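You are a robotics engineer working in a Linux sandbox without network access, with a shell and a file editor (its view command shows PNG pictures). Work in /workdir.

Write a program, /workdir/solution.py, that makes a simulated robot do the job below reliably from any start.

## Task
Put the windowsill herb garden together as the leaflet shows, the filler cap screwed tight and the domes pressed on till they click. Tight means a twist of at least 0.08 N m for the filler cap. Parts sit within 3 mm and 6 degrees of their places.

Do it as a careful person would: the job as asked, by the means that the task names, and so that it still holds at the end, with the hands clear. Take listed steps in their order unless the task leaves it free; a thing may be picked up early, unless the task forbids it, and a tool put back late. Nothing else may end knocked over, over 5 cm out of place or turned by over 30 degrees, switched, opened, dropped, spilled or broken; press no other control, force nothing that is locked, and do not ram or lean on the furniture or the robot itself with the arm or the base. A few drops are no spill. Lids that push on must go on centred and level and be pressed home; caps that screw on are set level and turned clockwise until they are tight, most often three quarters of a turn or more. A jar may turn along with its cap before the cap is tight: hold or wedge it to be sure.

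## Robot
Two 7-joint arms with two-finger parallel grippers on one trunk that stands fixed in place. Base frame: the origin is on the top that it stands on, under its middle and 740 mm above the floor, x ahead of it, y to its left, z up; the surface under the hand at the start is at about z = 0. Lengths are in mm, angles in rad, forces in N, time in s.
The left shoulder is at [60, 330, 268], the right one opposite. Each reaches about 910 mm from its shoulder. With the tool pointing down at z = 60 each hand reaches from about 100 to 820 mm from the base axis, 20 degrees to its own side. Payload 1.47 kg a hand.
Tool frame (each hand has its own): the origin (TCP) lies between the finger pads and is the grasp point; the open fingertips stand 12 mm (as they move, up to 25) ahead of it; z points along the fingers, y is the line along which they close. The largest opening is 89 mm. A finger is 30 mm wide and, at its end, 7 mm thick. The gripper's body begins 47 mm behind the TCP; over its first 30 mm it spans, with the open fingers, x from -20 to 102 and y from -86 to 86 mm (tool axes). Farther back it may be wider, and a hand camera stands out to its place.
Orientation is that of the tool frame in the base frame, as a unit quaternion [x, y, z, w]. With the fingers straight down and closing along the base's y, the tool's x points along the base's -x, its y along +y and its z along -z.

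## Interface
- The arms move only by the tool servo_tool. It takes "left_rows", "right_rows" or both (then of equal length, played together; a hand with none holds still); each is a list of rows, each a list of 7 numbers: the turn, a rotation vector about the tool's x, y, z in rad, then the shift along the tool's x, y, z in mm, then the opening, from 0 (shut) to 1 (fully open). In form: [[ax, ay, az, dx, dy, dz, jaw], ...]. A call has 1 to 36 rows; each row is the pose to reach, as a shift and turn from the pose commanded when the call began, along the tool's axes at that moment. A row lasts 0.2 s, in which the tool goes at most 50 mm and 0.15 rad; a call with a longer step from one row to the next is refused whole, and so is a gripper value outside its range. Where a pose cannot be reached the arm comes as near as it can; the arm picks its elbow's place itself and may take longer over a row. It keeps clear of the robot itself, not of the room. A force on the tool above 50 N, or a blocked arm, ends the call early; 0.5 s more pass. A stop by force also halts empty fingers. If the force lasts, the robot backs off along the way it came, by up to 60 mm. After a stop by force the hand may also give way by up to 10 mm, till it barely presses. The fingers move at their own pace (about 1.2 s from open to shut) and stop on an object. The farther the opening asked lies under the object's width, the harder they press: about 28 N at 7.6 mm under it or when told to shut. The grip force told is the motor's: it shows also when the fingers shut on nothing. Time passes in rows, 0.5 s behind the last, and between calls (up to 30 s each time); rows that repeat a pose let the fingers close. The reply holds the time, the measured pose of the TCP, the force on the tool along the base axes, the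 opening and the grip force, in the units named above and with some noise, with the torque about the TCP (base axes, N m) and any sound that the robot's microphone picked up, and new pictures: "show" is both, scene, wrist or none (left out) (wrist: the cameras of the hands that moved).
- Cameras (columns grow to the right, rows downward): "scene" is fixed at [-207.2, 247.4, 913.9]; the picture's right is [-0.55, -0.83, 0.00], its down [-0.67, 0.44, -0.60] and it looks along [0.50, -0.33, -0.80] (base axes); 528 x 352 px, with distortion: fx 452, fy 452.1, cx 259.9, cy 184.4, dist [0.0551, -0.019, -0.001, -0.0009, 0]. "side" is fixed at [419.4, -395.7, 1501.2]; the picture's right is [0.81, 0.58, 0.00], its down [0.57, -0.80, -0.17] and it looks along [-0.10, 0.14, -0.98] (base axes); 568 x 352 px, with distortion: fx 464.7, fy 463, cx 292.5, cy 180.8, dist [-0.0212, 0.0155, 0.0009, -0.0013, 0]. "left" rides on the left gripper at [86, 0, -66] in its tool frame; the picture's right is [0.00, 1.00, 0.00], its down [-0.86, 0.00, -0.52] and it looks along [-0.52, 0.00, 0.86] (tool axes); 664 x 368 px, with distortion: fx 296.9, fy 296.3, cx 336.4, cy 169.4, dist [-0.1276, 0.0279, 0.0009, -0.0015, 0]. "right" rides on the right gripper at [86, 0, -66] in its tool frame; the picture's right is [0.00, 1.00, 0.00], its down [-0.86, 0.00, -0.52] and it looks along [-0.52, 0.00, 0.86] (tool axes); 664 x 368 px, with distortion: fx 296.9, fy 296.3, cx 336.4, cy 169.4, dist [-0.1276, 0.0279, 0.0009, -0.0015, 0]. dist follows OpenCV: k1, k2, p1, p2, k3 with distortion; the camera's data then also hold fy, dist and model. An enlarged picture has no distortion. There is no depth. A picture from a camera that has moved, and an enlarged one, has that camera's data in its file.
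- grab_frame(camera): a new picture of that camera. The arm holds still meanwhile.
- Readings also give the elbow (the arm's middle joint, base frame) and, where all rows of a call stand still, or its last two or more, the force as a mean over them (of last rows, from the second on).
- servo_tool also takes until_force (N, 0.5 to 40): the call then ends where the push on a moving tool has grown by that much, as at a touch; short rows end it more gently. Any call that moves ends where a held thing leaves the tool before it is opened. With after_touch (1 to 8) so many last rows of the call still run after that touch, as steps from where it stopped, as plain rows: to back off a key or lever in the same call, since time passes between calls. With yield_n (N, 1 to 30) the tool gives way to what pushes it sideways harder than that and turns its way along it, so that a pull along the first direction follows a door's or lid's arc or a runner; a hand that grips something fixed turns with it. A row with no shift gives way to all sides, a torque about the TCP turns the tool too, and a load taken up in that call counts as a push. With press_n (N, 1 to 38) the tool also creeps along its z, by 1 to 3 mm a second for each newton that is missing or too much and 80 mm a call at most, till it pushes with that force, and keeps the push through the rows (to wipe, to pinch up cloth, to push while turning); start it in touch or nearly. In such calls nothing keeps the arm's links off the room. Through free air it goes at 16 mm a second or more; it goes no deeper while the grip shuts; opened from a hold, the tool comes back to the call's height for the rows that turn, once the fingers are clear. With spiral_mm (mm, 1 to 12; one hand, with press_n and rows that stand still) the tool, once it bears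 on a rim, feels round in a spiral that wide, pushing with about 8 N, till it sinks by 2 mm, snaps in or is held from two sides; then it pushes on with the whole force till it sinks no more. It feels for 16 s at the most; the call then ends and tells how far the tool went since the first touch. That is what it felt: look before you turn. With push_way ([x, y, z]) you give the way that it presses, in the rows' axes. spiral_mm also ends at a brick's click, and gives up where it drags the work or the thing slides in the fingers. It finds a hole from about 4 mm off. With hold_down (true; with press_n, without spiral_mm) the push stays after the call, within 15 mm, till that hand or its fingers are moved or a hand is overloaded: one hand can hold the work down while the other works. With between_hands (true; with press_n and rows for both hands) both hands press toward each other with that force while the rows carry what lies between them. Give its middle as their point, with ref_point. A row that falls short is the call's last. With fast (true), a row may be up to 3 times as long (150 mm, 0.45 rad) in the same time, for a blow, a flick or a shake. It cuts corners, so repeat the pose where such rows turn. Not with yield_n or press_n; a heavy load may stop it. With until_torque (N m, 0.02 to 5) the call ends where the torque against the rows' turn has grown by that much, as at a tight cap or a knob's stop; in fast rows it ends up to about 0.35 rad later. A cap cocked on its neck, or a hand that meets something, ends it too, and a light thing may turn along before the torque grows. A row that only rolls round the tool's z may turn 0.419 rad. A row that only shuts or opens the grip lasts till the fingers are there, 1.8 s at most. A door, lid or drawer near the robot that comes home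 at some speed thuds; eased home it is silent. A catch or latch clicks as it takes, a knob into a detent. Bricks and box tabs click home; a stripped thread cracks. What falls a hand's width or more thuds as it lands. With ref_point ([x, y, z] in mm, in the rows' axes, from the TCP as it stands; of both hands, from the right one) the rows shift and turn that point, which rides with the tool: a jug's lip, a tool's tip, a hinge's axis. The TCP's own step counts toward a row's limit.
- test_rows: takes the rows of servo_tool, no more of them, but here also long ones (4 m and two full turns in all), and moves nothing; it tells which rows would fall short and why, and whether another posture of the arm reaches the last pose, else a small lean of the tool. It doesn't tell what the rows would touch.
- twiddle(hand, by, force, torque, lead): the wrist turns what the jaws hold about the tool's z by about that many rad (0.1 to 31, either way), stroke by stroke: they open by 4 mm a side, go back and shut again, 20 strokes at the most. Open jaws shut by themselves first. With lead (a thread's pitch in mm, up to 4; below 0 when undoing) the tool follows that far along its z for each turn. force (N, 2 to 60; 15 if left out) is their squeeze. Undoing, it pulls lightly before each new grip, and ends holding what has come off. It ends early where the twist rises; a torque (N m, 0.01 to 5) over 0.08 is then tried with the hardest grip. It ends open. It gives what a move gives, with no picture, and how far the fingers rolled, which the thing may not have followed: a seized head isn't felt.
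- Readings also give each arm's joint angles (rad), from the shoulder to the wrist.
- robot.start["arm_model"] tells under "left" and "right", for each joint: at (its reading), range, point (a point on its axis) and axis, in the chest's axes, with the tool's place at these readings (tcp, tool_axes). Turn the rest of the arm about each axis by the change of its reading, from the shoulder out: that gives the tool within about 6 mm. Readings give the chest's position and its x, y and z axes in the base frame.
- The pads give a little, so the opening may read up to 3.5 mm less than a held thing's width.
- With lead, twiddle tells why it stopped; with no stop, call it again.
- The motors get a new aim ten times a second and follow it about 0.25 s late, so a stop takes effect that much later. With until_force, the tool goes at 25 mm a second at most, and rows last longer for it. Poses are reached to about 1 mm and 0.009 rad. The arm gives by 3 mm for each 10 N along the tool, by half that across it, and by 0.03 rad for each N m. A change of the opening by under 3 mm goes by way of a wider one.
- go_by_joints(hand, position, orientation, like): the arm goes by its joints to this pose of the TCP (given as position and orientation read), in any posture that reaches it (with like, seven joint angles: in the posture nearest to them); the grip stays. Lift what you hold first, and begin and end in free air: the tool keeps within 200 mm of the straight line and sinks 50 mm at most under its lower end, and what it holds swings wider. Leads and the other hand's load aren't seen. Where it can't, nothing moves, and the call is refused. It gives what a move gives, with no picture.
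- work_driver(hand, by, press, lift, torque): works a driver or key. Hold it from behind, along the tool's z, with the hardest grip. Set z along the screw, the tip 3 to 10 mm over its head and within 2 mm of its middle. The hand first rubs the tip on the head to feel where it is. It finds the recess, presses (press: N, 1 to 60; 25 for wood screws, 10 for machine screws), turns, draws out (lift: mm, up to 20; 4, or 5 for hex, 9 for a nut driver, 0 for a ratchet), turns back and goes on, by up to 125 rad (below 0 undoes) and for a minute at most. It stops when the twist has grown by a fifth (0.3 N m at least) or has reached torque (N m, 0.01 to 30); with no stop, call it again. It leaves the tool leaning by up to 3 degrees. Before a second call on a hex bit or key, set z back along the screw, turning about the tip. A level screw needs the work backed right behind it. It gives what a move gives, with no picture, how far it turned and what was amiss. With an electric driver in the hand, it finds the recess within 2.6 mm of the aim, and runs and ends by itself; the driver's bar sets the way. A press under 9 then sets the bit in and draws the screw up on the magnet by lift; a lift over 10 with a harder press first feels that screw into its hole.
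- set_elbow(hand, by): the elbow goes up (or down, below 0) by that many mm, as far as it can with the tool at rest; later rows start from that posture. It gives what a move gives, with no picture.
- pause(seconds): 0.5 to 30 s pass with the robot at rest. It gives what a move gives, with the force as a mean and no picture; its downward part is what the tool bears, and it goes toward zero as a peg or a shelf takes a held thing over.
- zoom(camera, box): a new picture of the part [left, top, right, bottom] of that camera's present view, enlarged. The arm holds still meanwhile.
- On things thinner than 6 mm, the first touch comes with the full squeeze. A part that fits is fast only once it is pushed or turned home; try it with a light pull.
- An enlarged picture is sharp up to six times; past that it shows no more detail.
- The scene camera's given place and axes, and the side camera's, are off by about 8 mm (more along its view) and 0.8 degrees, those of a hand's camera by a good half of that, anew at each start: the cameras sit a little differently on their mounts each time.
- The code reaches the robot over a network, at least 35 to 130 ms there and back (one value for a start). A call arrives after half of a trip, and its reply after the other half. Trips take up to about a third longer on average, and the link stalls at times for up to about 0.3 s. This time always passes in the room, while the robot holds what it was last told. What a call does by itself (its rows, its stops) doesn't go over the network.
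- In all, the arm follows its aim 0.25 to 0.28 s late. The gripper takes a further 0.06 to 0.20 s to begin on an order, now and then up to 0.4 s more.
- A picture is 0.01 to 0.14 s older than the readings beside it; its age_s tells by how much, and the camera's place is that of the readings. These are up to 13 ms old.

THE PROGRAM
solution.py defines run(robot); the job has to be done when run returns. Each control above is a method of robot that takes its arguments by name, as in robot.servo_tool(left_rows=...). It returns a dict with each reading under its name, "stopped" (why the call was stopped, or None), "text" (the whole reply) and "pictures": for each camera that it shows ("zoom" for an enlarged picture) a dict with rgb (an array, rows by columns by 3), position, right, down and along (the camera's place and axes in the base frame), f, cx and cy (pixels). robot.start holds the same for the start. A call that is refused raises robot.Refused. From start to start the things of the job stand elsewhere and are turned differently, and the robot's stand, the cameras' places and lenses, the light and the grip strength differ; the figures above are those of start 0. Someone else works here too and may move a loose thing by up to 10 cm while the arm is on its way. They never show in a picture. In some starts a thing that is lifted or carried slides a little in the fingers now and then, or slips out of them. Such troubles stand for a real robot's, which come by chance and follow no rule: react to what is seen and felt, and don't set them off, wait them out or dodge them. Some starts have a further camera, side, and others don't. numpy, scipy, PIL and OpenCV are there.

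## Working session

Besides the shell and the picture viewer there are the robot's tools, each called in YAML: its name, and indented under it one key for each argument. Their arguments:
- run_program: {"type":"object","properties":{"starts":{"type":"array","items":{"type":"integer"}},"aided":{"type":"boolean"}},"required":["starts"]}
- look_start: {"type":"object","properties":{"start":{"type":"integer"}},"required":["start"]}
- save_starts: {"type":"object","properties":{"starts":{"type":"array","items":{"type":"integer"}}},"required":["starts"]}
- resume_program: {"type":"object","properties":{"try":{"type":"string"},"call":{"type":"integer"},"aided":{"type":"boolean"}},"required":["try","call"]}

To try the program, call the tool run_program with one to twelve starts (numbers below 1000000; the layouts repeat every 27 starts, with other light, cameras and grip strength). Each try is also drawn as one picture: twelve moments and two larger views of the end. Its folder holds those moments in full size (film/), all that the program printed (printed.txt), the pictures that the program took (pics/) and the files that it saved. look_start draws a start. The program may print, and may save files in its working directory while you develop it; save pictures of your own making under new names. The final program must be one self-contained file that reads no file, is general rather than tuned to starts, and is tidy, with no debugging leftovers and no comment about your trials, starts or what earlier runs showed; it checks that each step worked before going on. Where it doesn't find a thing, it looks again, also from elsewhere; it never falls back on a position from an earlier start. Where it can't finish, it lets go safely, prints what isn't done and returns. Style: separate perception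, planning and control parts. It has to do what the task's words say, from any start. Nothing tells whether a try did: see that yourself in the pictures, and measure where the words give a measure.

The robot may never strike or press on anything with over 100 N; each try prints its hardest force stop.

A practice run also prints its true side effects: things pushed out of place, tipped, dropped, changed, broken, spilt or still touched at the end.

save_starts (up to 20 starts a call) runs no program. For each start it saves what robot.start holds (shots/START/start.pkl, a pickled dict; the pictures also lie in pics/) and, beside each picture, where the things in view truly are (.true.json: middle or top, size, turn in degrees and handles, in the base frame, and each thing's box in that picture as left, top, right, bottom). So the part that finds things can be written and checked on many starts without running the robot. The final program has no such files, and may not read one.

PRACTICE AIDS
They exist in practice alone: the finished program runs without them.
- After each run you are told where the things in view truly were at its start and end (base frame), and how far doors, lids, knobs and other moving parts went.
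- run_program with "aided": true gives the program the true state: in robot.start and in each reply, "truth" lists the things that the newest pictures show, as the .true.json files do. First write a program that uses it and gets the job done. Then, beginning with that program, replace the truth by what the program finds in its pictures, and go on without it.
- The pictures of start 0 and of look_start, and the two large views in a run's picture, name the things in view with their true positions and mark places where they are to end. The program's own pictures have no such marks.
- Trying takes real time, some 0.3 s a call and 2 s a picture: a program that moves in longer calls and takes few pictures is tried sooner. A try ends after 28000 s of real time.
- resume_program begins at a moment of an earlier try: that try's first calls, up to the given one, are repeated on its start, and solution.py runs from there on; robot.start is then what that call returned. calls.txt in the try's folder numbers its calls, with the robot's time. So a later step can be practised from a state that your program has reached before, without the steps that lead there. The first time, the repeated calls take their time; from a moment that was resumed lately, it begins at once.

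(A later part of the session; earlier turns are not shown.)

```bash
cd /workdir && wc -l src/*.py && cat src/a_head.py src/b_kit.py
```

```text
  103 src/a_head.py
  129 src/b_kit.py
  273 src/c_camera.py
  148 src/e_arm.py
  364 src/f_planner.py
  108 src/g_control.py
  199 src/h_job.py
 1324 total
"""Puts the windowsill herb garden together with two arms and their hand cameras.

The file has five parts: geometry, the kit, perception, planning and control.
Lengths are in mm and angles in rad; a pose is a 4 x 4 matrix in the base frame.
"""
import copy
from collections import namedtuple
from dataclasses import dataclass, field
from functools import cached_property

import cv2
import numpy as np
from scipy import ndimage
from scipy.spatial.transform import Rotation

HANDS = ("left", "right")


class Setback(Exception):
    """A step didn't work; the part in question is looked for and tried again."""


# ======================================================================================
# Geometry
# ======================================================================================

def wrap(angle):
    return (angle + np.pi) % (2 * np.pi) - np.pi


def unit(v):
    return v / np.maximum(np.linalg.norm(v, axis=-1, keepdims=True), 1e-9)


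def _axis_turn(angle, i, j):
    angle = np.asarray(angle, float)
    m = np.broadcast_to(np.eye(3), angle.shape + (3, 3)).copy()
    m[..., i, i] = m[..., j, j] = np.cos(angle)
    m[..., j, i] = np.sin(angle)
    m[..., i, j] = -np.sin(angle)
    return m


def rot_y(angle):
    return _axis_turn(angle, 2, 0)


def rot_z(angle):
    return _axis_turn(angle, 0, 1)


def make_pose(point=(0, 0, 0), turn=np.eye(3)):
    pose = np.eye(4)
    pose[:3, :3], pose[:3, 3] = turn, point
    return pose


def flat_pose(x, y, z=0.0, yaw=0.0):
    return make_pose((x, y, z), rot_z(yaw))


def twist_pose(twist):
    """The pose for a rotation vector followed by a shift, six numbers in all."""
    return make_pose(twist[3:], Rotation.from_rotvec(twist[:3]).as_matrix())


def twist_of(pose):
    return np.r_[Rotation.from_matrix(pose[:3, :3]).as_rotvec(), pose[:3, 3]]


def tool_pose(point, heading, lean=0.0):
    """Fingers down, the camera on the side `heading`, the fingers leaning toward that side."""
    return make_pose(point, rot_z(heading) @ np.diag([1.0, -1.0, -1.0]) @ rot_y(lean))


def inverse(pose):
    return make_pose(-pose[:3, :3].T @ pose[:3, 3], pose[:3, :3].T)


def apply(pose, points):
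    return np.asarray(points, float) @ pose[:3, :3].T + pose[:3, 3]


def raised(pose, height):
    return make_pose((0, 0, height)) @ pose


def backed(pose, way):
    """A tool pose drawn back along its fingers."""
    return pose @ make_pose((0, 0, -way))


def yaw_of(pose):
    return float(np.arctan2(pose[1, 0], pose[0, 0]))


def tilt_of(pose):
    return float(np.arccos(np.clip(pose[2, 2], -1, 1)))


def distance(a, b):
    """The level distance between two poses."""
    return float(np.linalg.norm(a[:2, 3] - b[:2, 3]))


# ======================================================================================
# The kit
# ======================================================================================

@dataclass(frozen=True)
class Solid:
    """An upright block or drum in its thing's frame, whose origin is at the thing's foot."""
    x: float
    y: float
    half_x: float
    half_y: float
    low: float
    high: float
    round: bool
    taper: float = 0.0      # by how much a drum's radius is less at its lower end

    def radius(self, z):
        return self.half_x - self.taper * np.clip((self.high - z) / max(self.high - self.low, 1e-6), 0, 1)

    def halves(self, z):
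        return np.array([self.radius(z), self.radius(z) + self.half_y - self.half_x, 0])

    def distance(self, points):
        """From points (..., 3) to the solid; below 0 inside it."""
        dx, dy, z = points[..., 0] - self.x, points[..., 1] - self.y, points[..., 2]
        if self.round:
            beside = np.hypot(dx, dy) - self.radius(z)
        else:
            dx, dy = np.abs(dx) - self.half_x, np.abs(dy) - self.half_y
            beside = np.hypot(np.maximum(dx, 0), np.maximum(dy, 0)) + np.minimum(np.maximum(dx, dy), 0)
        above = np.maximum(z - self.high, self.low - z)
        return np.hypot(np.maximum(beside, 0), np.maximum(above, 0)) + np.minimum(np.maximum(beside, above), 0)

    def crossed(self, starts, ends):
        """Which of the lines from starts (n, 3) to ends (n, 3) go through the solid."""
        starts, ways = starts - [self.x, self.y, 0], ends - starts + 1e-9
        a = ([-self.half_x, -self.half_y, self.low] - starts) / ways
        b = ([self.half_x, self.half_y, self.high] - starts) / ways
        enter, leave = np.maximum(np.minimum(a, b).max(1), 0), np.minimum(np.maximum(a, b).min(1), 1)
        hit = enter < leave
        if self.round and hit.any():
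            nearest = -(starts * ways)[:, :2].sum(1) / (ways[:, :2] ** 2).sum(1)
            points = starts + np.array([enter, np.clip(nearest, enter, leave), leave])[..., None] * ways
            hit &= (np.hypot(points[..., 0], points[..., 1]) < self.radius(points[..., 2])).any(0)
        return hit


def block(length, width, low, high, x=0.0, y=0.0):
    return Solid(x, y, length / 2, width / 2, low, high, False)


def drum(radius, low, high, x=0.0, taper=0.0):
    return Solid(x, 0.0, radius, radius, low, high, True, taper)


@dataclass(frozen=True)
class Grip:
    """Where the TCP goes in the part's frame, the part's width there and the sides the camera may take."""
    point: tuple
    width: float
    opening: float
    headings: tuple = (0.0,)


@dataclass(frozen=True, eq=False)
class Kind:
    name: str
    solids: tuple
    grip: Grip = None
    turns: int = 1      # in how many turns about its upright axis it looks alike; 0 for any

    @property
    def height(self):
        return max(solid.high for solid in self.solids)


@dataclass(eq=False)
class Thing:
    kind: Kind
    pose: np.ndarray
    seat: np.ndarray = None     # once it is put in: its pose in the tank's frame

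    def distance(self, points):
        local = apply(inverse(self.pose), points)
        return np.min([solid.distance(local) for solid in self.kind.solids], 0)

    def crossed(self, starts, ends):
        to_local = inverse(self.pose)
        starts, ends = apply(to_local, starts), apply(to_local, ends)
        return np.any([solid.crossed(starts, ends) for solid in self.kind.solids], 0)


POT_HOLES = (16.0, -46.0, -108.0)
GAUGE_HOLE, NECK, SOCKET = 62.0, 115.0, 64.0
HOLDER_HOLE = 35.0
ACROSS = (np.pi / 2, -np.pi / 2)

TANK = Kind("tank", (block(300, 100, 0, 60), block(29, 29, 0, 60, y=SOCKET)))
HOLDER = Kind("holder", (block(130, 60, 0, 33),), turns=2)
DECK = Kind("deck", (block(291, 91, 0, 8), drum(15, 8, 20, x=NECK)),
            Grip((-15, 0, 25.5), 19.6, 55, ACROSS))
CAP = Kind("filler cap", (drum(19.4, 0, 16),), Grip((0, 0, 27.5), 38.6, 58), turns=0)
GAUGE = Kind("water gauge", (drum(5.5, 0, 46), drum(9, 46, 81)), Grip((0, 0, 84), 17.8, 38), turns=0)
BASKET = Kind("basket", (drum(17, 0, 34), drum(25.4, 34, 43), drum(21, 43, 49)),
              Grip((0, 0, 57.5), 50.8, 68), turns=0)
PLUG = Kind("plug", (drum(17, 0, 53), drum(8, 53, 66)), Grip((0, 0, 69), 33.6, 52), turns=0)
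DOME = Kind("dome", (drum(25, 0, 37),), Grip((0, 0, 30), 50.0, 68), turns=0)
POST = Kind("lamp post", (block(14, 14, 0, 170),), Grip((0, 0, 165), 14.1, 36), turns=4)
BAR = Kind("lamp bar", (block(260, 36, 0, 14), block(22, 34, 2, 12, y=35), block(24, 24, 0, 26, y=SOCKET)),
           Grip((0, SOCKET, 29), 24.2, 46, ACROSS))

KIT = {TANK: 1, HOLDER: 1, DECK: 1, CAP: 1, GAUGE: 1, BASKET: 3, PLUG: 3, DOME: 3, POST: 1, BAR: 1}


@dataclass(frozen=True, eq=False)
class Step:
    """A part, its pose in the tank's frame, and how far above that it first meets the others."""
    kind: Kind
    seat: np.ndarray
    depth: float


STEPS = ([Step(DECK, flat_pose(0, 0, 52), 8), Step(CAP, flat_pose(NECK, 0, 60), 12),
          Step(GAUGE, flat_pose(GAUGE_HOLE, 0, 14), 46)]
         + [Step(kind, flat_pose(x, 0, z), depth)
            for kind, z, depth in ((BASKET, 26, 34), (PLUG, 29, 46), (DOME, 70, 6)) for x in POT_HOLES]
         + [Step(POST, flat_pose(0, SOCKET, 25), 35), Step(BAR, flat_pose(0, 0, 173), 22)])
```

```bash
cd /workdir && cat src/c_camera.py
```

```text
# ======================================================================================
# Perception: pictures and the edges that things show in them
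# ======================================================================================

CAMERA_TILT = 0.5435
CAMERA_IN_TOOL = make_pose((86.5, 0, -67.1), rot_y(-CAMERA_TILT) @ rot_z(np.pi / 2))

# A tone weighs red, green and blue, each taken relative to the table's. It is high on the material it names.
GREEN, BLUE, RED = (-2.5, 3.3, -0.8), (-0.8, 0.0, 0.8), (1.5, -1.5, 0.0)
PALE, BRIGHT, DARK, BROWN = (-0.9, 0.0, 1.8), (0.5, 0.5, 0.5), (-0.6, -0.6, 0.0), (2.0, -4.0, 0.0)
MIRROR = (0.0, 0.0, 0.0)    # bare metal has no tone of its own: any change of colour may be its edge


@dataclass(eq=False)
class Camera:
    """What is learnt about a hand's camera: how it really sits on its mount, and the table's colour in it."""
    error: np.ndarray = field(default_factory=lambda: np.eye(4))
    table: np.ndarray = None


def gripper(gap):
    """The fingers and their links, a little oversize, as a kind whose frame is the tool's."""
    tip, solids = fingertip(gap), []
    for side in (-1, 1):
        solids += [block(34, thick, tip - back, tip - front, y=side * (gap / 2 + inner + thick / 2))
                   for inner, thick, front, back in ((-1, 11, -2, 20), (-1, 18, 12, 55), (5, 40, 36, 100))]
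    return Kind("gripper", tuple(solids))


class Picture:
    def __init__(self, camera, data, gap):
        self.camera, self.rgb = camera, data["rgb"]
        self.given = make_pose(data["position"], Rotation.from_matrix(
            np.c_[data["right"], data["down"], data["along"]]).as_matrix())
        self.focus, self.centre = np.array([data["f"], data["fy"]]), np.array([data["cx"], data["cy"]])
        self.bend = data["dist"]
        self.tool = self.given @ inverse(CAMERA_IN_TOOL)
        self.gripper = Thing(gripper(gap), self.tool)

    @property
    def pose(self):
        return self.given @ self.camera.error

    @cached_property
    def colours(self):
        return cv2.GaussianBlur((self.rgb / self.camera.table).astype(np.float32), (0, 0), 0.7)

    @cached_property
    def light(self):
        return cv2.GaussianBlur(self.colours[..., 1], (0, 0), 4) + 0.15

    def project(self, points):
        """The pixels of points (..., 3) in the base frame; those behind the camera fall far outside."""
        local = apply(inverse(self.pose), points)
        x, y = (local[..., :2] / np.maximum(local[..., 2:], 1e-3)).clip(-9, 9).T
        (k1, k2, p1, p2, k3), r2 = self.bend, x * x + y * y
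        scale = 1 + r2 * (k1 + r2 * (k2 + r2 * k3)) + 2 * (p1 * y + p2 * x)
        return np.array([x * scale + p2 * r2, y * scale + p1 * r2]).T * self.focus + self.centre

    def contains(self, pixels, margin=3):
        return ((pixels > margin) & (pixels < np.array(self.rgb.shape[1::-1]) - 1 - margin)).all(-1)


def sample(image, pixels):
    """An image's values at pixels (n, m, 2)."""
    return cv2.remap(image, pixels.astype(np.float32), None, cv2.INTER_LINEAR, borderMode=cv2.BORDER_REPLICATE)


Curve = namedtuple("Curve", "points first second tones painted")
Curve.__doc__ = """Points on a thing where a tone falls off. At an edge of its body, first and second are the normals
of the faces that meet there; on a painted face, they are its normal and the way out of the paint."""


def _rim(solid, z):
    """Points round a solid at a height, and the level normals there."""
    if solid.round:
        angles = np.linspace(0, 2 * np.pi, int(20 + 1.2 * solid.half_x), endpoint=False)
        normals = rot_z(angles)[:, :, 0]
        return solid.radius(z) * normals + [solid.x, solid.y, z], normals
    half, points, normals = solid.halves(z), [], []
    for normal in np.array([[1, 0, 0], [0, 1, 0], [-1, 0, 0], [0, -1, 0]]):
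        side = half * np.abs(normal[[1, 0, 2]])
        count = int(side.max() / 4) + 4
        points.append(half * normal + np.outer((np.arange(count) + 1) / (count + 1) * 2 - 1, side))
        normals.append(np.tile(normal, (count, 1)))
    return np.vstack(points) + [solid.x, solid.y, z], np.vstack(normals).astype(float)


def _curve(points, first, second, tone, painted):
    return Curve(*(np.broadcast_to(v, points.shape) for v in (points, first, second, tone)),
                 np.full(len(points), painted))


def joined(curves):
    return Curve(*(np.concatenate(parts) for parts in zip(*curves)))


def paint(solid, tone, inside=True):
    """The border of a solid's top, where the tone lies inside it, or else outside."""
    points, normals = _rim(solid, solid.high)
    return _curve(points, [0.0, 0, 1], normals if inside else -normals, tone, True)


def outline(solid, tone, ends=(-1, 1)):
    """The edges of a solid that may be its silhouette; ends tells which of its rims count."""
    slant, curves = [0, 0, -solid.taper / (solid.high - solid.low)], []
    for end in ends:
        points, normals = _rim(solid, solid.high if end > 0 else solid.low)
        curves.append(_curve(points, [0.0, 0, end], unit(normals + slant), tone, False))
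    for z in np.linspace(solid.low, solid.high, int((solid.high - solid.low) / 5) + 2)[1:-1]:
        if solid.round:
            points, normals = _rim(solid, z)
            sides = [unit(normals @ rot_z(way * np.pi / len(points)) + slant) for way in (-1, 1)]
        else:
            corners = np.array([[1, 1, 0], [1, -1, 0], [-1, 1, 0], [-1, -1, 0]], float)
            points = corners * solid.halves(z) + [solid.x, solid.y, z]
            sides = [corners * [1, 0, 0], corners * [0, 1, 0]]
        curves.append(_curve(points, *sides, tone, False))
    return joined(curves)


def body(kind, tone):
    return joined([outline(solid, tone) for solid in kind.solids])


LOOKS = {kind: joined(curves) for kind, curves in {
    TANK: [body(TANK, PALE), paint(block(15, 15, 0, 60, y=SOCKET), DARK)],
    HOLDER: [body(HOLDER, BROWN)],
    DECK: [outline(DECK.solids[0], GREEN), paint(drum(6.2, 0, 8, x=GAUGE_HOLE), GREEN, False)]
    + [paint(drum(21, 0, 8, x=x), GREEN, False) for x in POT_HOLES],
    CAP: [body(CAP, BLUE)],
    GAUGE: [body(GAUGE, PALE)],
    BASKET: [body(BASKET, DARK)],
    PLUG: [outline(PLUG.solids[0], DARK)],
    DOME: [paint(drum(24.7, 0, 2), PALE), paint(drum(21, 0, 2), PALE, False)],
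    POST: [paint(POST.solids[0], PALE)],
    BAR: [body(BAR, PALE), paint(block(240, 7.6, 0, 14), GREEN)]}.items()}


class Edges:
    """The points of a thing's edges that a picture should show, given what may hide them."""

    def __init__(self, picture, thing, others):
        self.picture, self.thing = picture, thing
        look, turn, eye = LOOKS[thing.kind], thing.pose[:3, :3], picture.pose[:3, 3]
        points, first, second = apply(thing.pose, look.points), look.first @ turn.T, look.second @ turn.T
        sight = unit(points - eye)
        facing = (first * sight).sum(1)
        keep = np.flatnonzero(np.where(look.painted, facing < -0.2, facing * (second * sight).sum(1) < 0)
                              & picture.contains(picture.project(points)))
        points, first, second, sight, painted = (v[keep] for v in (points, first, second, sight, look.painted))
        along = unit(np.cross(first, second))
        out = unit(np.cross(along, sight))
        out *= np.sign((out * (second + first * ~painted[:, None])).sum(1))[:, None]
        beside = points + np.where(painted[:, None], 0.8 * first, 0.006 * out * np.linalg.norm(
            points - eye, axis=1, keepdims=True))
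        hidden = ~painted & thing.crossed(beside, beside + 300 * sight)
        for other in [picture.gripper, *others] + [thing] * (thing.kind is not DOME and thing not in others):
            if len(keep) and not (other is thing and thing.kind is DOME):
                hidden |= other.crossed(beside, eye[None])
        self.index = keep[~hidden]
        self.local, self.tones = look.points[self.index], look.tones[self.index]
        self.along, self.out = along[~hidden], out[~hidden]
        self.update()

    def __len__(self):
        return len(self.local)

    def update(self):
        """Projects the points anew: their pixels, how these move with the points, and the outward normals."""
        self.points = apply(self.thing.pose, self.local)
        pixels = self.picture.project(self.points[:, None] + np.vstack([np.zeros(3), 0.1 * np.eye(3)]))
        self.pixels, self.rates = pixels[:, 0], (pixels[:, 1:] - pixels[:, :1]) / 0.1
        normals = unit(np.einsum("ni,nij->nj", self.along, self.rates))[:, ::-1] * [1, -1]
        self.normals = normals * np.sign(np.einsum("ni,nij,nj->n", self.out, self.rates, normals))[:, None]

    def strength(self, pixels):
        """How sharply each point's tone falls off outward at pixels (n, m, 2); about 1 at a clear edge."""
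        inner, outer = (sample(self.picture.colours, pixels + way * self.normals[:, None]) for way in (-0.75, 0.75))
        fall = np.where(self.tones.any(1)[:, None], np.einsum("nmc,nc->nm", inner - outer, self.tones),
                        np.linalg.norm(inner - outer, axis=-1))
        return 2 * fall / sample(self.picture.light, self.pixels[:, None])

    def measure(self, reach):
        """How many pixels outward of each point its edge lies, and whether there is one within reach."""
        steps = np.arange(-reach - 0.5, reach + 0.6, 0.5)
        profile = self.strength(self.pixels[:, None] + steps[:, None] * self.normals[:, None])
        before, here, after = profile[:, :-2], profile[:, 1:-1], profile[:, 2:]
        worth = np.where((here >= before) & (here > after) & (here > 0.15), here, 0)
        best = np.argmax(np.sqrt(worth) * np.exp(-0.5 * (steps[1:-1] / reach) ** 2), axis=1)
        before, here, after, worth = (v[np.arange(len(best)), best] for v in (before, here, after, worth))
        return steps[best + 1] + 0.25 * (after - before) / np.maximum(2 * here - before - after, 1e-6), worth > 0

    def twist_rates(self, frame):
        """How the pixels (n, 6, 2) move when the thing turns about and shifts along a frame's axes."""
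        axes = frame[:3, :3].T
        moves = np.concatenate([np.cross(axes, self.points[:, None] - frame[:3, 3]),
                                np.broadcast_to(axes, (len(self), 3, 3))], 1)
        return moves @ self.rates


class Unknown:
    """Things that move as one, or a camera on its mount, and how far off they may be in each of six ways."""

    def __init__(self, spread, things=(), frame=None, camera=None):
        self.spread, self.things, self.camera = np.maximum(spread, 1e-6), things, camera
        self.frame = things[0].pose if things and frame is None else frame
        self.twist = np.zeros(6)

    def shift(self, twist):
        self.twist += twist
        if self.camera:
            self.camera.error = self.camera.error @ twist_pose(twist)
        else:
            motion = self.frame @ twist_pose(twist) @ inverse(self.frame)
            for thing in self.things:
                thing.pose = motion @ thing.pose
            self.frame = motion @ self.frame

    def rates(self, edges):
        if edges.picture.camera is self.camera:
            return -edges.twist_rates(edges.picture.pose)
        return edges.twist_rates(self.frame) if edges.thing in self.things else None


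def edges_of(things, pictures, others):
    found = (Edges(picture, thing, others) for picture in pictures for thing in things)
    return [edges for edges in found if len(edges) > 3]


def search(unknown, pictures, others, twists):
    """Moves an unknown by that one of the twists (m, 6) which puts most of its edges on edges of the pictures."""
    score = -0.5 * ((twists / unknown.spread) ** 2).sum(1)
    for edges in edges_of(unknown.things, pictures, others):
        pixels = edges.pixels[:, None] + twists @ unknown.rates(edges)
        score = score + (edges.strength(pixels).clip(0, 0.7) * edges.picture.contains(pixels)).sum(0)
    unknown.shift(twists[np.argmax(score)])


def adjust(unknowns, pictures, others, reaches=(4, 3, 2, 1.5)):
    """Fits the unknowns to the pictures' edges by robust least squares."""
    things = [thing for unknown in unknowns for thing in unknown.things]
    spread = np.concatenate([unknown.spread for unknown in unknowns])
    for turn, reach in enumerate(reaches):
        if turn % 2 == 0:
            seen = edges_of(things, pictures, others)
        rates, offsets = [np.zeros((0, len(spread)))], [np.zeros(0)]
        for edges in seen:
            edges.update()
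            offset, found = edges.measure(reach)
            rate = [np.zeros((len(edges), 6)) if part is None else np.einsum("nij,nj->ni", part, edges.normals)
                    for part in (unknown.rates(edges) for unknown in unknowns)]
            rates.append(np.hstack(rate)[found] * spread)
            offsets.append(offset[found])
        rates, offsets = np.vstack(rates), np.concatenate(offsets)
        gone, step = np.concatenate([unknown.twist for unknown in unknowns]) / spread, np.zeros(len(spread))
        for width in np.geomspace(reach, reach / 4, 4):
            weighted = rates.T / (1 + ((offsets - rates @ step) / width) ** 2)
            step = np.linalg.solve(weighted @ rates + np.eye(len(spread)), weighted @ offsets - gone)
        for unknown, twist in zip(unknowns, (step * spread).reshape(-1, 6)):
            unknown.shift(twist)


def support(things, pictures, others):
    """The share of the things' edge points that the pictures bear out, and how many points there are."""
    hits = [np.zeros(0)]
    for edges in edges_of(things, pictures, others):
        offset, found = edges.measure(2)
        hits.append(found & (np.abs(offset) < 1.2))
    hits = np.concatenate(hits)
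    return hits.sum() / max(len(hits), 1), len(hits)
```

```bash
cd /workdir && cat src/e_arm.py src/f_planner.py
```

```text
# ======================================================================================
# Planning: the arm
# ======================================================================================

SHOULDER = {"left": np.array([60.0, 330.0, 268.0]), "right": np.array([60.0, -330.0, 268.0])}
JOINT_SIGN = {"left": np.array([-1, 1, -1, 1, -1, 1, -1]), "right": np.ones(7)}
JOINT_LOW = np.array([-3.054, -2.024, -3.054, -0.052, -3.054, -1.658, -3.054])
JOINT_HIGH = np.array([3.054, 2.059, 3.054, 3.159, 3.054, 3.106, 3.054])
UPPER_ARM = np.array([52.5, 0.0, 293.0])
FOREARM = np.array([-77.5, 0.0, 342.5])
WRIST_TO_TOOL = np.array([-76.0, 0.0, 246.8])

# Balls (x, y, z, radius) that cover the links, each in its link's frame.
UPPER_ARM_BALLS = np.array([[0, 0, 0, 85], [0, 0, 80, 72], [0, 0, 160, 55], [15, 0, 230, 68],
                            [52, 0, 293, 85]], float)
FOREARM_BALLS = np.array([[-60, 0, 65, 68], [-77, 0, 140, 50], [-77, 0, 210, 55], [-77, 0, 280, 65],
                          [-77, 0, 342, 70]], float)
COLUMN_BALLS = np.array([[0, 0, z, 48] for z in range(-250, -70, 30)] + [[0, 0, -50, 60]], float)
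CAMERA_POLE_BALLS = np.array([[0, 0, 20, 52], [0, 0, 55, 52], [0, 0, 95, 55], [-45, 0, 95, 45]]
                             + [[-0.26 * (z - 100), 0, z, 32] for z in range(130, 900, 40)]
                             + [[-200, y, 900, 120] for y in (0, 125, 250)], float)
# The robot keeps a wide berth round each shoulder's housing, wider still with the other arm.
OWN_SHOULDER_BALLS = np.array([[15, 68, 135, 55]], float)
OTHER_SHOULDER_BALLS = np.array([[15, 68, 135, 58], [0, 30, 90, 98]], float)


def link_frames(hand, q):
    """For joint angles (..., 7): the turns of the seven links, the elbow, the wrist and the TCP."""
    q = np.asarray(q) * JOINT_SIGN[hand]
    turns = [rot_z(q[..., 0])]
    for joint in range(1, 7):
        turns.append(turns[-1] @ (rot_y if joint % 2 else rot_z)(q[..., joint]))
    turns[6] = turns[6] @ rot_z(np.pi)
    elbow = SHOULDER[hand] + turns[2] @ UPPER_ARM
    wrist = elbow + turns[3] @ FOREARM
    return turns, elbow, wrist, wrist + turns[5] @ WRIST_TO_TOOL


def forward(hand, q):
    turns, _, _, point = link_frames(hand, q)
    return make_pose(point, turns[6])


def postures(hand, pose, count=81):
    """All postures that reach a pose, sampled over the last joint's angle."""
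    q7 = np.linspace(-3.0, 3.0, count)
    link6 = pose[:3, :3] @ rot_z(-q7 - np.pi)
    span = pose[:3, 3] - link6 @ WRIST_TO_TOOL - SHOULDER[hand]
    a, b = np.linalg.norm(UPPER_ARM), np.linalg.norm(FOREARM)
    found = []
    with np.errstate(invalid="ignore"):
        q4 = (np.arccos(((span ** 2).sum(1) - a * a - b * b) / (2 * a * b))
              + np.arccos(UPPER_ARM @ FOREARM / (a * b)))
        span4 = rot_y(-q4) @ UPPER_ARM + FOREARM
        span6 = np.einsum("nji,nj->ni", link6, span)
        bend = np.arccos(span4[:, 2] / np.hypot(span6[:, 0], span6[:, 2]))
        for side in (1, -1):
            q6 = wrap(side * bend - np.arctan2(span6[:, 0], span6[:, 2]))
            span5 = np.einsum("nij,nj->ni", rot_y(q6), span6)
            q5 = wrap(np.arctan2(span4[:, 1], span4[:, 0]) - np.arctan2(span5[:, 1], span5[:, 0]))
            link3 = link6 @ rot_y(-q6) @ rot_z(-q5) @ rot_y(-q4)
            q1 = np.arctan2(link3[:, 1, 2], link3[:, 0, 2])
            q2 = np.arccos(np.clip(link3[:, 2, 2], -1, 1))
            q3 = np.arctan2(link3[:, 2, 1], -link3[:, 2, 0])
            found.append(np.c_[q1, q2, q3, q4, q5, q6, q7])
            found.append(np.c_[wrap(q1 + np.pi), -q2, wrap(q3 + np.pi), q4, q5, q6, q7])
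        q = np.vstack(found) * JOINT_SIGN[hand]
        return q[joint_room(q) > 0]


def joint_room(q):
    return np.minimum(q - JOINT_LOW, JOINT_HIGH - q).min(-1)


def track(hand, q, goal):
    """The postures on a straight way to a pose with the least joint motion; None if out of reach."""
    start = forward(hand, q)
    whole = twist_of(inverse(start) @ goal)
    steps = int(max(np.linalg.norm(whole[3:]) / 25, np.linalg.norm(whole[:3]) / 0.2)) + 1
    way = [np.array(q, float)]
    for step in range(1, steps + 1):
        aim, q = start @ twist_pose(whole * step / steps), way[-1].copy()
        for _ in range(6):
            turns, elbow, wrist, point = link_frames(hand, q)
            error = np.r_[Rotation.from_matrix(aim[:3, :3] @ turns[6].T).as_rotvec(),
                          (aim[:3, 3] - point) / 300]
            if np.abs(error).max() < 5e-4:
                break
            axes = np.array([turn[:, 2 - joint % 2] for joint, turn in enumerate(turns)])
            pivots = np.array([SHOULDER[hand]] * 3 + [elbow, wrist, wrist, point])
            jacobian = np.c_[axes, np.cross(axes, point - pivots) / 300].T * JOINT_SIGN[hand]
            pinned = np.minimum(q - JOINT_LOW, JOINT_HIGH - q) < 0.021
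            jacobian[:, pinned] *= 0.1
            move = jacobian.T @ np.linalg.solve(jacobian @ jacobian.T + 1e-5 * np.eye(6), error)
            q = np.clip(q + np.where(pinned, 0.1, 1) * move, JOINT_LOW + 0.02, JOINT_HIGH - 0.02)
        else:
            return None
        if np.abs(q - way[-1]).max() > 0.6:
            return None
        way.append(q)
    return np.array(way)


def fingertip(gap):
    """How far the fingertips stand ahead of the TCP at this opening."""
    return float(np.sqrt(55.0 ** 2 - (gap / 2 - 9.0) ** 2) - 30.0)


def hand_balls(gap):
    """Balls that cover the gripper, its camera and the wrist, in the tool frame."""
    tip, balls = fingertip(gap), []
    for side in (-1, 1):
        balls += [[x, side * (gap / 2 + 3.5), tip - 4.5, 4.5] for x in (-10, 0, 10)]
        balls += [[x, side * (gap / 2 + 6), tip - back, 7] for x in (-9, 9) for back in (17, 30)]
        balls += [[0, side * (gap / 2 + 14), tip - 47, 17], [0, side * (gap / 2 + 23), tip - 70, 20],
                  [0, side * 30, -105, 39], [0, side * 20, -135, 40]]
    balls += [[86, 0, -70, 24], [62, 0, -100, 13], [0, 0, -175, 50], [0, 0, -220, 48], [0, 0, -260, 52]]
    return np.array(balls, float)


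def placed_balls(balls, turn, point):
    """Balls (n, 4) carried by turns (m, 3, 3) and points (m, 3): an array (m, n, 4)."""
    centres = np.einsum("mij,nj->mni", turn, balls[:, :3]) + np.reshape(point, (-1, 1, 3))
    return np.concatenate([centres, np.broadcast_to(balls[:, 3:], centres.shape[:2] + (1,))], -1)


def arm_balls(hand, q, on_tool):
    """The balls of the upper arm, the forearm and the tool for postures (m, 7)."""
    turns, elbow, _, point = link_frames(hand, q)
    return (placed_balls(UPPER_ARM_BALLS, turns[2], SHOULDER[hand]),
            placed_balls(FOREARM_BALLS, turns[3], elbow), placed_balls(on_tool, turns[6], point))


def shoulder_balls(hand, q, balls):
    mirror = [1, -1 if hand == "left" else 1, 1, 1]
    return placed_balls(balls * mirror, rot_z(q[:, 0] * JOINT_SIGN[hand][0]), SHOULDER[hand])


def column_balls(hand):
    return COLUMN_BALLS + np.r_[SHOULDER[hand], 0]


def ball_gap(a, b):
    """The least gap between two sets of balls, (m, n, 4) and (m or 1, k, 4), for each m."""
    between = np.linalg.norm(a[:, :, None, :3] - b[:, None, :, :3], axis=-1)
    return (between - a[:, :, None, 3] - b[:, None, :, 3]).min((1, 2))


# ======================================================================================
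# Planning: the room, the ways through it and the choice of hand and grip
# ======================================================================================

CELL = 6.0
MAP_CORNER = np.array([-180.0, -1080.0])
MAP_SHAPE = (160, 360)
MAP_LEVELS = np.array([25.0, 50, 80, 110, 150, 190, 230, 280])
TRAVEL_GAP = 22.0
HOVER = 110.0
RELEASE = 11.0
SHUT_HAND, OPEN_HAND = 0.0, 89.0


def cell_centres():
    return MAP_CORNER + CELL * np.stack(np.indices(MAP_SHAPE), -1)


def carried_balls(kind, in_tool):
    """Balls that stand for a part which has this pose in the tool's frame."""
    balls = []
    for solid in kind.solids:
        radius = solid.half_x if solid.round else min(solid.half_x, solid.half_y, 9.0)
        radius = min(radius, max((solid.high - solid.low) / 2, 0.6 * radius))
        spans = ((solid.x, solid.half_x), (solid.y, solid.half_y),
                 ((solid.low + solid.high) / 2, (solid.high - solid.low) / 2))
        axes = [middle + np.linspace(-1, 1, int(half / 14) + 2) * (half - radius) if half > radius + 2
                else [middle] for middle, half in spans]
        centres = apply(in_tool, np.stack(np.meshgrid(*axes), -1).reshape(-1, 3))
        balls.append(np.c_[centres, np.full(len(centres), radius)])
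    return np.vstack(balls)


class Room:
    """What the arms have to keep clear of: the kit, all else on the table, the wall and themselves."""

    def __init__(self):
        self.things = []
        self.wall = 600.0
        self.joints = {}
        self.refused = {hand: [] for hand in HANDS}
        self.set_heights(np.full(MAP_SHAPE, 200.0))

    def set_heights(self, heights):
        """Takes a map of how high anything that isn't part of the kit may stand."""
        self.heights = heights
        floors = np.r_[0, MAP_LEVELS[:-1]]
        self._beside = np.stack([ndimage.distance_transform_edt(heights <= floor) * CELL
                                 if (heights > floor).any() else np.full(MAP_SHAPE, 1e3) for floor in floors], -1)

    def at_rest(self):
        """The same room with both arms out of the way."""
        room = copy.copy(self)
        room.joints = {hand: rest_posture(hand) for hand in HANDS}
        return room

    def of_kind(self, kind):
        return [thing for thing in self.things if thing.kind is kind]

    def gap_to_strangers(self, balls):
        cell = np.rint((balls[..., :2] - MAP_CORNER) / CELL).astype(int)
        beside = self._beside[np.clip(cell[..., 0], 0, MAP_SHAPE[0] - 1), np.clip(cell[..., 1], 0, MAP_SHAPE[1] - 1)]
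        gap = np.hypot(beside, np.maximum(balls[..., 2:3] - MAP_LEVELS, 0)).min(-1)
        return (np.minimum(gap, self.wall - balls[..., 0]) - balls[..., 3]).min(-1)

    def gap_to_things(self, balls, but=()):
        gap = np.full(len(balls), 1e3)
        low = (balls[..., 2] - balls[..., 3]).min()
        for thing in self.things:
            if thing not in but and thing.pose[2, 3] + thing.kind.height > low - 50:
                gap = np.minimum(gap, (thing.distance(balls[..., :3]) - balls[..., 3]).min(-1))
        return gap

    def robot_balls(self, hand):
        """The parts of the robot that stand still while this hand moves, without its own column."""
        other = HANDS[1 - HANDS.index(hand)]
        q = self.joints[other][None]
        arm = (*arm_balls(other, q, hand_balls(OPEN_HAND)), shoulder_balls(other, q, OTHER_SHOULDER_BALLS))
        return np.vstack([CAMERA_POLE_BALLS, column_balls(other)] + [balls[0] for balls in arm])[None]

    def tool_gap(self, hand, tool, but=()):
        """The gap around tool balls (m, n, 4), whatever the arm's posture."""
        robot = np.concatenate([self.robot_balls(hand), column_balls(hand)[None]], 1)
        return np.minimum.reduce([self.gap_to_things(tool, but), self.gap_to_strangers(tool), ball_gap(tool, robot)])

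    def link_gap(self, hand, q, on_tool):
        """The gap around the upper arm and the forearm for postures (m, 7)."""
        upper, fore, tool = arm_balls(hand, q, on_tool)
        links = np.concatenate([upper[:, 2:], fore], 1)
        outer = tool[:, on_tool[:, 2] > -150]
        return np.minimum.reduce([
            self.gap_to_things(links), self.gap_to_strangers(links), ball_gap(links, self.robot_balls(hand)),
            (links[..., 2] - links[..., 3]).min(-1), ball_gap(fore[:, 1:], column_balls(hand)[None]) + 15,
            ball_gap(tool, upper) + 25, ball_gap(outer, fore[:, :4]) + 25,
            ball_gap(tool, shoulder_balls(hand, q, OWN_SHOULDER_BALLS))])

    def near_refused(self, hand, q, within):
        """Which of the postures (m, 7) lie near one that the robot wouldn't go to."""
        return (np.abs(q[:, None] - np.reshape(self.refused[hand], (-1, 7))).max(-1) < within).any(-1)

    def gap(self, hand, q, on_tool, but=()):
        tool = arm_balls(hand, q, on_tool)[2]
        return np.minimum.reduce([self.tool_gap(hand, tool, but), self.link_gap(hand, q, on_tool),
                                  (tool[..., 2] - tool[..., 3]).min(-1)])


def joint_line(a, b, step=0.035):
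    return np.linspace(a, b, int(np.abs(b - a).max() / step) + 2)


def route(room, hand, goal, on_tool, but=(), seed=0):
    """Postures that lead to the goal by straight joint moves, the goal last; None if none are found."""
    start = room.joints[hand]
    ends = np.array([start, goal])
    end_gaps = room.gap(hand, ends, on_tool, but)

    def free_part(a, b):
        line = joint_line(a, b)
        from_ends = np.abs(line[:, None] - ends).max(-1)
        needed = np.minimum(TRAVEL_GAP, (end_gaps - 3 + 20 * from_ends / (1 + seed)).min(-1))
        refused = room.near_refused(hand, line, 0.25) & (from_ends.min(-1) > 0.15)
        blocked = np.flatnonzero((room.gap(hand, line, on_tool, but) < needed) | refused)
        return line if len(blocked) == 0 else line[:blocked[0]]

    def is_free(a, b):
        return len(free_part(a, b)) == len(joint_line(a, b))

    def lifted(q, height):
        way = track(hand, q, raised(forward(hand, q), height))
        return q if way is None else way[-1]

    if is_free(start, goal):
        return [goal]
    for height in (60, 130, 200):
        middle = [lifted((start + goal) / 2, height)]
        for way in (middle, [lifted(start, height), lifted(goal, height)]):
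            if all(is_free(a, b) for a, b in zip([start] + way, way + [goal])):
                return way + [goal]
    way = _grow_trees(start, goal, free_part, np.random.default_rng(seed))
    if way is None:
        return None
    short = [0]
    while short[-1] < len(way) - 1:
        short.append(next(i for i in range(len(way) - 1, short[-1], -1)
                          if i == short[-1] + 1 or is_free(way[short[-1]], way[i])))
    return [way[i] for i in short[1:]]


def short_legs(hand, start, way):
    """Splits a way into legs on which the tool stays near its straight line, as the robot demands."""
    legs = []
    for a, b in zip([start] + way, way):
        points = link_frames(hand, np.linspace(a, b, 15))[3]
        stray = np.linalg.norm(points - np.linspace(points[0], points[-1], 15), axis=1).max()
        if stray > 120 or points[:, 2].min() < min(points[0, 2], points[-1, 2]) - 30:
            legs += short_legs(hand, a, [(a + b) / 2, b])
        else:
            legs.append(b)
    return legs


def _grow_trees(start, goal, free_part, random):
    """Grows trees of free joint moves from both ends until they meet."""
    trees = [[[start]], [[goal]]]

    def extend(tree, aim):
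        branch = min(tree, key=lambda way: np.linalg.norm(way[-1] - aim))
        line = free_part(branch[-1], aim)
        reached = len(line) > 0 and np.allclose(line[-1], aim)
        if reached or len(line) > 6:
            tree.append(branch + [aim if reached else line[-4]])
        return reached

    for attempt in range(400):
        aim = start + (goal - start) * random.random() + random.normal(0, 0.3 + attempt / 300, 7)
        one, other = trees[attempt % 2], trees[1 - attempt % 2]
        extend(one, np.clip(aim, JOINT_LOW + 0.1, JOINT_HIGH - 0.1))
        if extend(other, one[-1][-1]):
            return trees[0][-1] + trees[1][-1][-2::-1]
    return None


@dataclass(eq=False)
class Stance:
    """A way for a hand to come straight down to a pose."""
    hand: str
    pose: np.ndarray
    joints: np.ndarray
    cost: float
    on_tool: np.ndarray
    but: list
    hover: np.ndarray = None    # the posture in which the way down begins
    clear: bool = None


def stances(room, hand, poses, on_tool, but=(), least_gap=1.0):
    """The better postures for each of these tool poses that leave room, the best first."""
    tools = placed_balls(on_tool, np.array(poses)[:, :3, :3], np.array(poses)[:, :3, 3])
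    found = []
    for pose, gap in zip(poses, room.tool_gap(hand, tools, but)):
        q = postures(hand, pose) if gap >= least_gap else np.empty((0, 7))
        q = q[joint_room(q) > 0.08]
        if len(q) == 0:
            continue
        link_gap = room.link_gap(hand, q, on_tool)
        elbow = link_frames(hand, q)[1]
        cost = (12 / (gap + 2) + 20 / np.maximum(link_gap, 1) + 0.15 / joint_room(q) - elbow[:, 2] / 300
                + 0.3 * np.abs(q[:, [2, 4]]).sum(1) + 0.05 / np.maximum(np.abs(np.sin(q[:, 5])), 0.02)
                + 0.2 / np.maximum(q[:, 3] - 0.4, 0.02))
        cost[link_gap < 8] = np.inf
        for _ in range(4):
            best = int(np.argmin(cost))
            if np.isfinite(cost[best]):
                found.append(Stance(hand, pose, q[best], float(cost[best]), on_tool, but))
                cost[np.abs(q - q[best]).max(1) < 1.2] = np.inf
    return sorted(found, key=lambda stance: stance.cost)


def can_come_down(room, stance):
    """Finds the stance's hover posture; False if the way between the two isn't clear."""
    if stance.clear is None:
        hand, way = stance.hand, track(stance.hand, stance.joints, backed(stance.pose, HOVER))
        stance.clear = (way is not None and joint_room(way).min() > 0.04
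                        and room.tool_gap(hand, arm_balls(hand, way, stance.on_tool)[2], stance.but).min() > 0.5
                        and room.link_gap(hand, way, stance.on_tool).min() > 6
                        and not room.near_refused(hand, way[-1:], 0.4)[0])
        stance.hover = way[-1] if stance.clear else None
    return stance.clear


def like_turns(kind):
    """The turns about its upright axis that leave a part alike."""
    count = kind.turns or 24
    return [flat_pose(0, 0, 0, 2 * np.pi * i / count) for i in range(count)]


def nearest_like(kind, goal, in_tool, tool):
    """The tool pose nearest to `tool` that gives a held part this pose, or one that is alike."""
    between = inverse(goal) @ tool @ in_tool
    yaw = np.arctan2(between[1, 0] - between[0, 1], between[0, 0] + between[1, 1])
    if kind.turns:
        yaw = np.round(yaw * kind.turns / (2 * np.pi)) * 2 * np.pi / kind.turns
    return goal @ flat_pose(0, 0, 0, yaw) @ inverse(in_tool)


def grip_poses(kind, leans):
    """Tool poses in the part's frame. A leaning finger ends with its lower corner as low as an upright one."""
    tip = fingertip(kind.grip.width)
    return [make_pose(kind.grip.point) @ flat_pose(0, 0, 0, heading) @ tool_pose(
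        (-(tip - 6) * np.sin(lean), 0, tip * (np.cos(lean) - 1) + 13 * abs(np.sin(lean))), 0, lean)
        for heading in kind.grip.headings for lean in leans]


@dataclass(eq=False)
class Carry:
    """One hand takes a part and brings it to a goal: its seat, or a free spot on the table."""
    thing: Thing
    pick: Stance
    put: Stance
    goal: np.ndarray
    under: list
    cost: float


def plan_carry(room, thing, goal, under=(), leans=(0.0,)):
    """The best way to bring a part to a goal on top of the things `under`; None if there is none."""
    kind, at_rest, options = thing.kind, room.at_rest(), []
    turns = like_turns(kind)
    for hand in HANDS:
        for grip in grip_poses(kind, leans):
            picks = stances(at_rest, hand, [thing.pose @ turn @ grip for turn in turns],
                            hand_balls(kind.grip.opening), [thing])
            puts = picks and stances(at_rest, hand, [goal @ turn @ grip for turn in turns],
                                     hand_balls(kind.grip.width + RELEASE), [thing, *under])
            for pick in picks[:40]:
                reach = 0.15 * np.abs(pick.joints - room.joints[hand]).max()
                options += [Carry(thing, pick, put, goal, under,
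                                  pick.cost + put.cost + reach + 0.4 * np.abs(pick.joints - put.joints).max())
                            for put in puts[:40]]
    options.sort(key=lambda carry: carry.cost)
    return next((carry for carry in options
                 if can_come_down(at_rest, carry.pick) and can_come_down(at_rest, carry.put)), None)


def plan_put(room, hand, thing, in_tool, goal, under=()):
    """The best stance for a hand that already holds the part; None if there is none."""
    at_rest = room.at_rest()
    options = stances(at_rest, hand, [goal @ turn @ inverse(in_tool) for turn in like_turns(thing.kind)],
                      hand_balls(thing.kind.grip.width + RELEASE), [thing, *under])
    options.sort(key=lambda stance: stance.cost + 0.4 * np.abs(stance.joints - room.joints[hand]).max())
    return next((stance for stance in options if can_come_down(at_rest, stance)), None)


def free_spots(room, thing):
    """Poses on the table with room all round for this part, those between the arms first."""
    yaw = yaw_of(thing.pose)
    spots = np.array([flat_pose(x, y, 0, yaw) for x in range(200, 480, 35) for y in range(-525, 526, 35)])
    balls = placed_balls(carried_balls(thing.kind, np.eye(4)), spots[:, :3, :3], spots[:, :3, 3])
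    gap = np.minimum(room.gap_to_things(balls, [thing]), room.gap_to_strangers(balls))
    cost = np.linalg.norm(spots[:, :2, 3] - [320, thing.pose[1, 3] / 3], axis=1) - 5 * np.minimum(gap, 70)
    return [spots[i] for i in np.argsort(cost) if gap[i] > 25]


def plan_relay(room, thing, goal, under):
    """Brings a part that no upright hand can both take and seat to a spot from which one can."""
    for spot in free_spots(room, thing)[:24:2]:
        stand_in = Thing(thing.kind, spot)
        if plan_carry(room, stand_in, goal, [thing, *under]):
            for leans in ((0.0,), (-0.2, 0.2, -0.4, 0.4), (0.6, 0.8)):
                carry = plan_carry(room, thing, spot, leans=leans)
                if carry:
                    return carry
    return None


def plan_step(room, step):
    """The carry for a step of the leaflet, and whether it ends in the seat."""
    tank = room.of_kind(TANK)[0]
    goal = tank.pose @ step.seat
    under = [thing for thing in room.things if thing is tank or thing.seat is not None and (
        thing.kind in (DECK, POST) or distance(thing.seat, step.seat) < 1)]
    loose = [thing for thing in room.of_kind(step.kind) if thing.seat is None]
    carries = [carry for carry in (plan_carry(room, thing, goal, under) for thing in loose) if carry]
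    if carries:
        return min(carries, key=lambda carry: carry.cost), True
    for thing in loose:
        carry = plan_relay(room, thing, goal, under)
        if carry:
            return carry, False
    raise Setback(f"no way to bring the {step.kind.name} to its seat")


def free_roll(room, hand, on_tool, but, most=1.6):
    """How far the tool can roll back and on from where it stands."""
    q, limits = room.joints[hand], []
    for way in (-1, 1):
        rolls = np.arange(0, most, 0.1)
        line = q + np.outer(rolls, way * JOINT_SIGN[hand] * np.eye(7)[6])
        free = (room.gap(hand, line, on_tool, but) > 3) & (np.abs(line[:, 6]) < JOINT_HIGH[6] - 0.1)
        limits.append(way * rolls[max(np.argmin(np.r_[free, False]) - 1, 0)])
    return limits


def rest_posture(hand):
    """Turned to its own outer side, out of the other arm's way."""
    side = 1 if hand == "left" else -1
    q = postures(hand, tool_pose(SHOULDER[hand] + [40, side * 420, 110], side * 1.48))
    return q[np.argmin(np.abs(q[:, [2, 4, 6]]).sum(1))]


def view_pose(camera_at, heading):
    """The tool pose that puts the camera at this place, looking straight down."""
    turn = tool_pose((0, 0, 0), heading, CAMERA_TILT)[:3, :3]
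    return make_pose(np.asarray(camera_at) - turn @ CAMERA_IN_TOOL[:3, 3], turn)


def survey_poses(hand):
    """Views from above that fan out over this arm's side of the table."""
    side = 1 if hand == "left" else -1
    fan = ((-68, 315), (-35, 430), (0, 350), (45, 420), (92, 315))
    return [view_pose(np.r_[SHOULDER[hand][:2], 0] + rot_z(side * np.radians(angle)) @ [reach, 0, 470],
                      side * np.radians(angle)) for angle, reach in fan]
```

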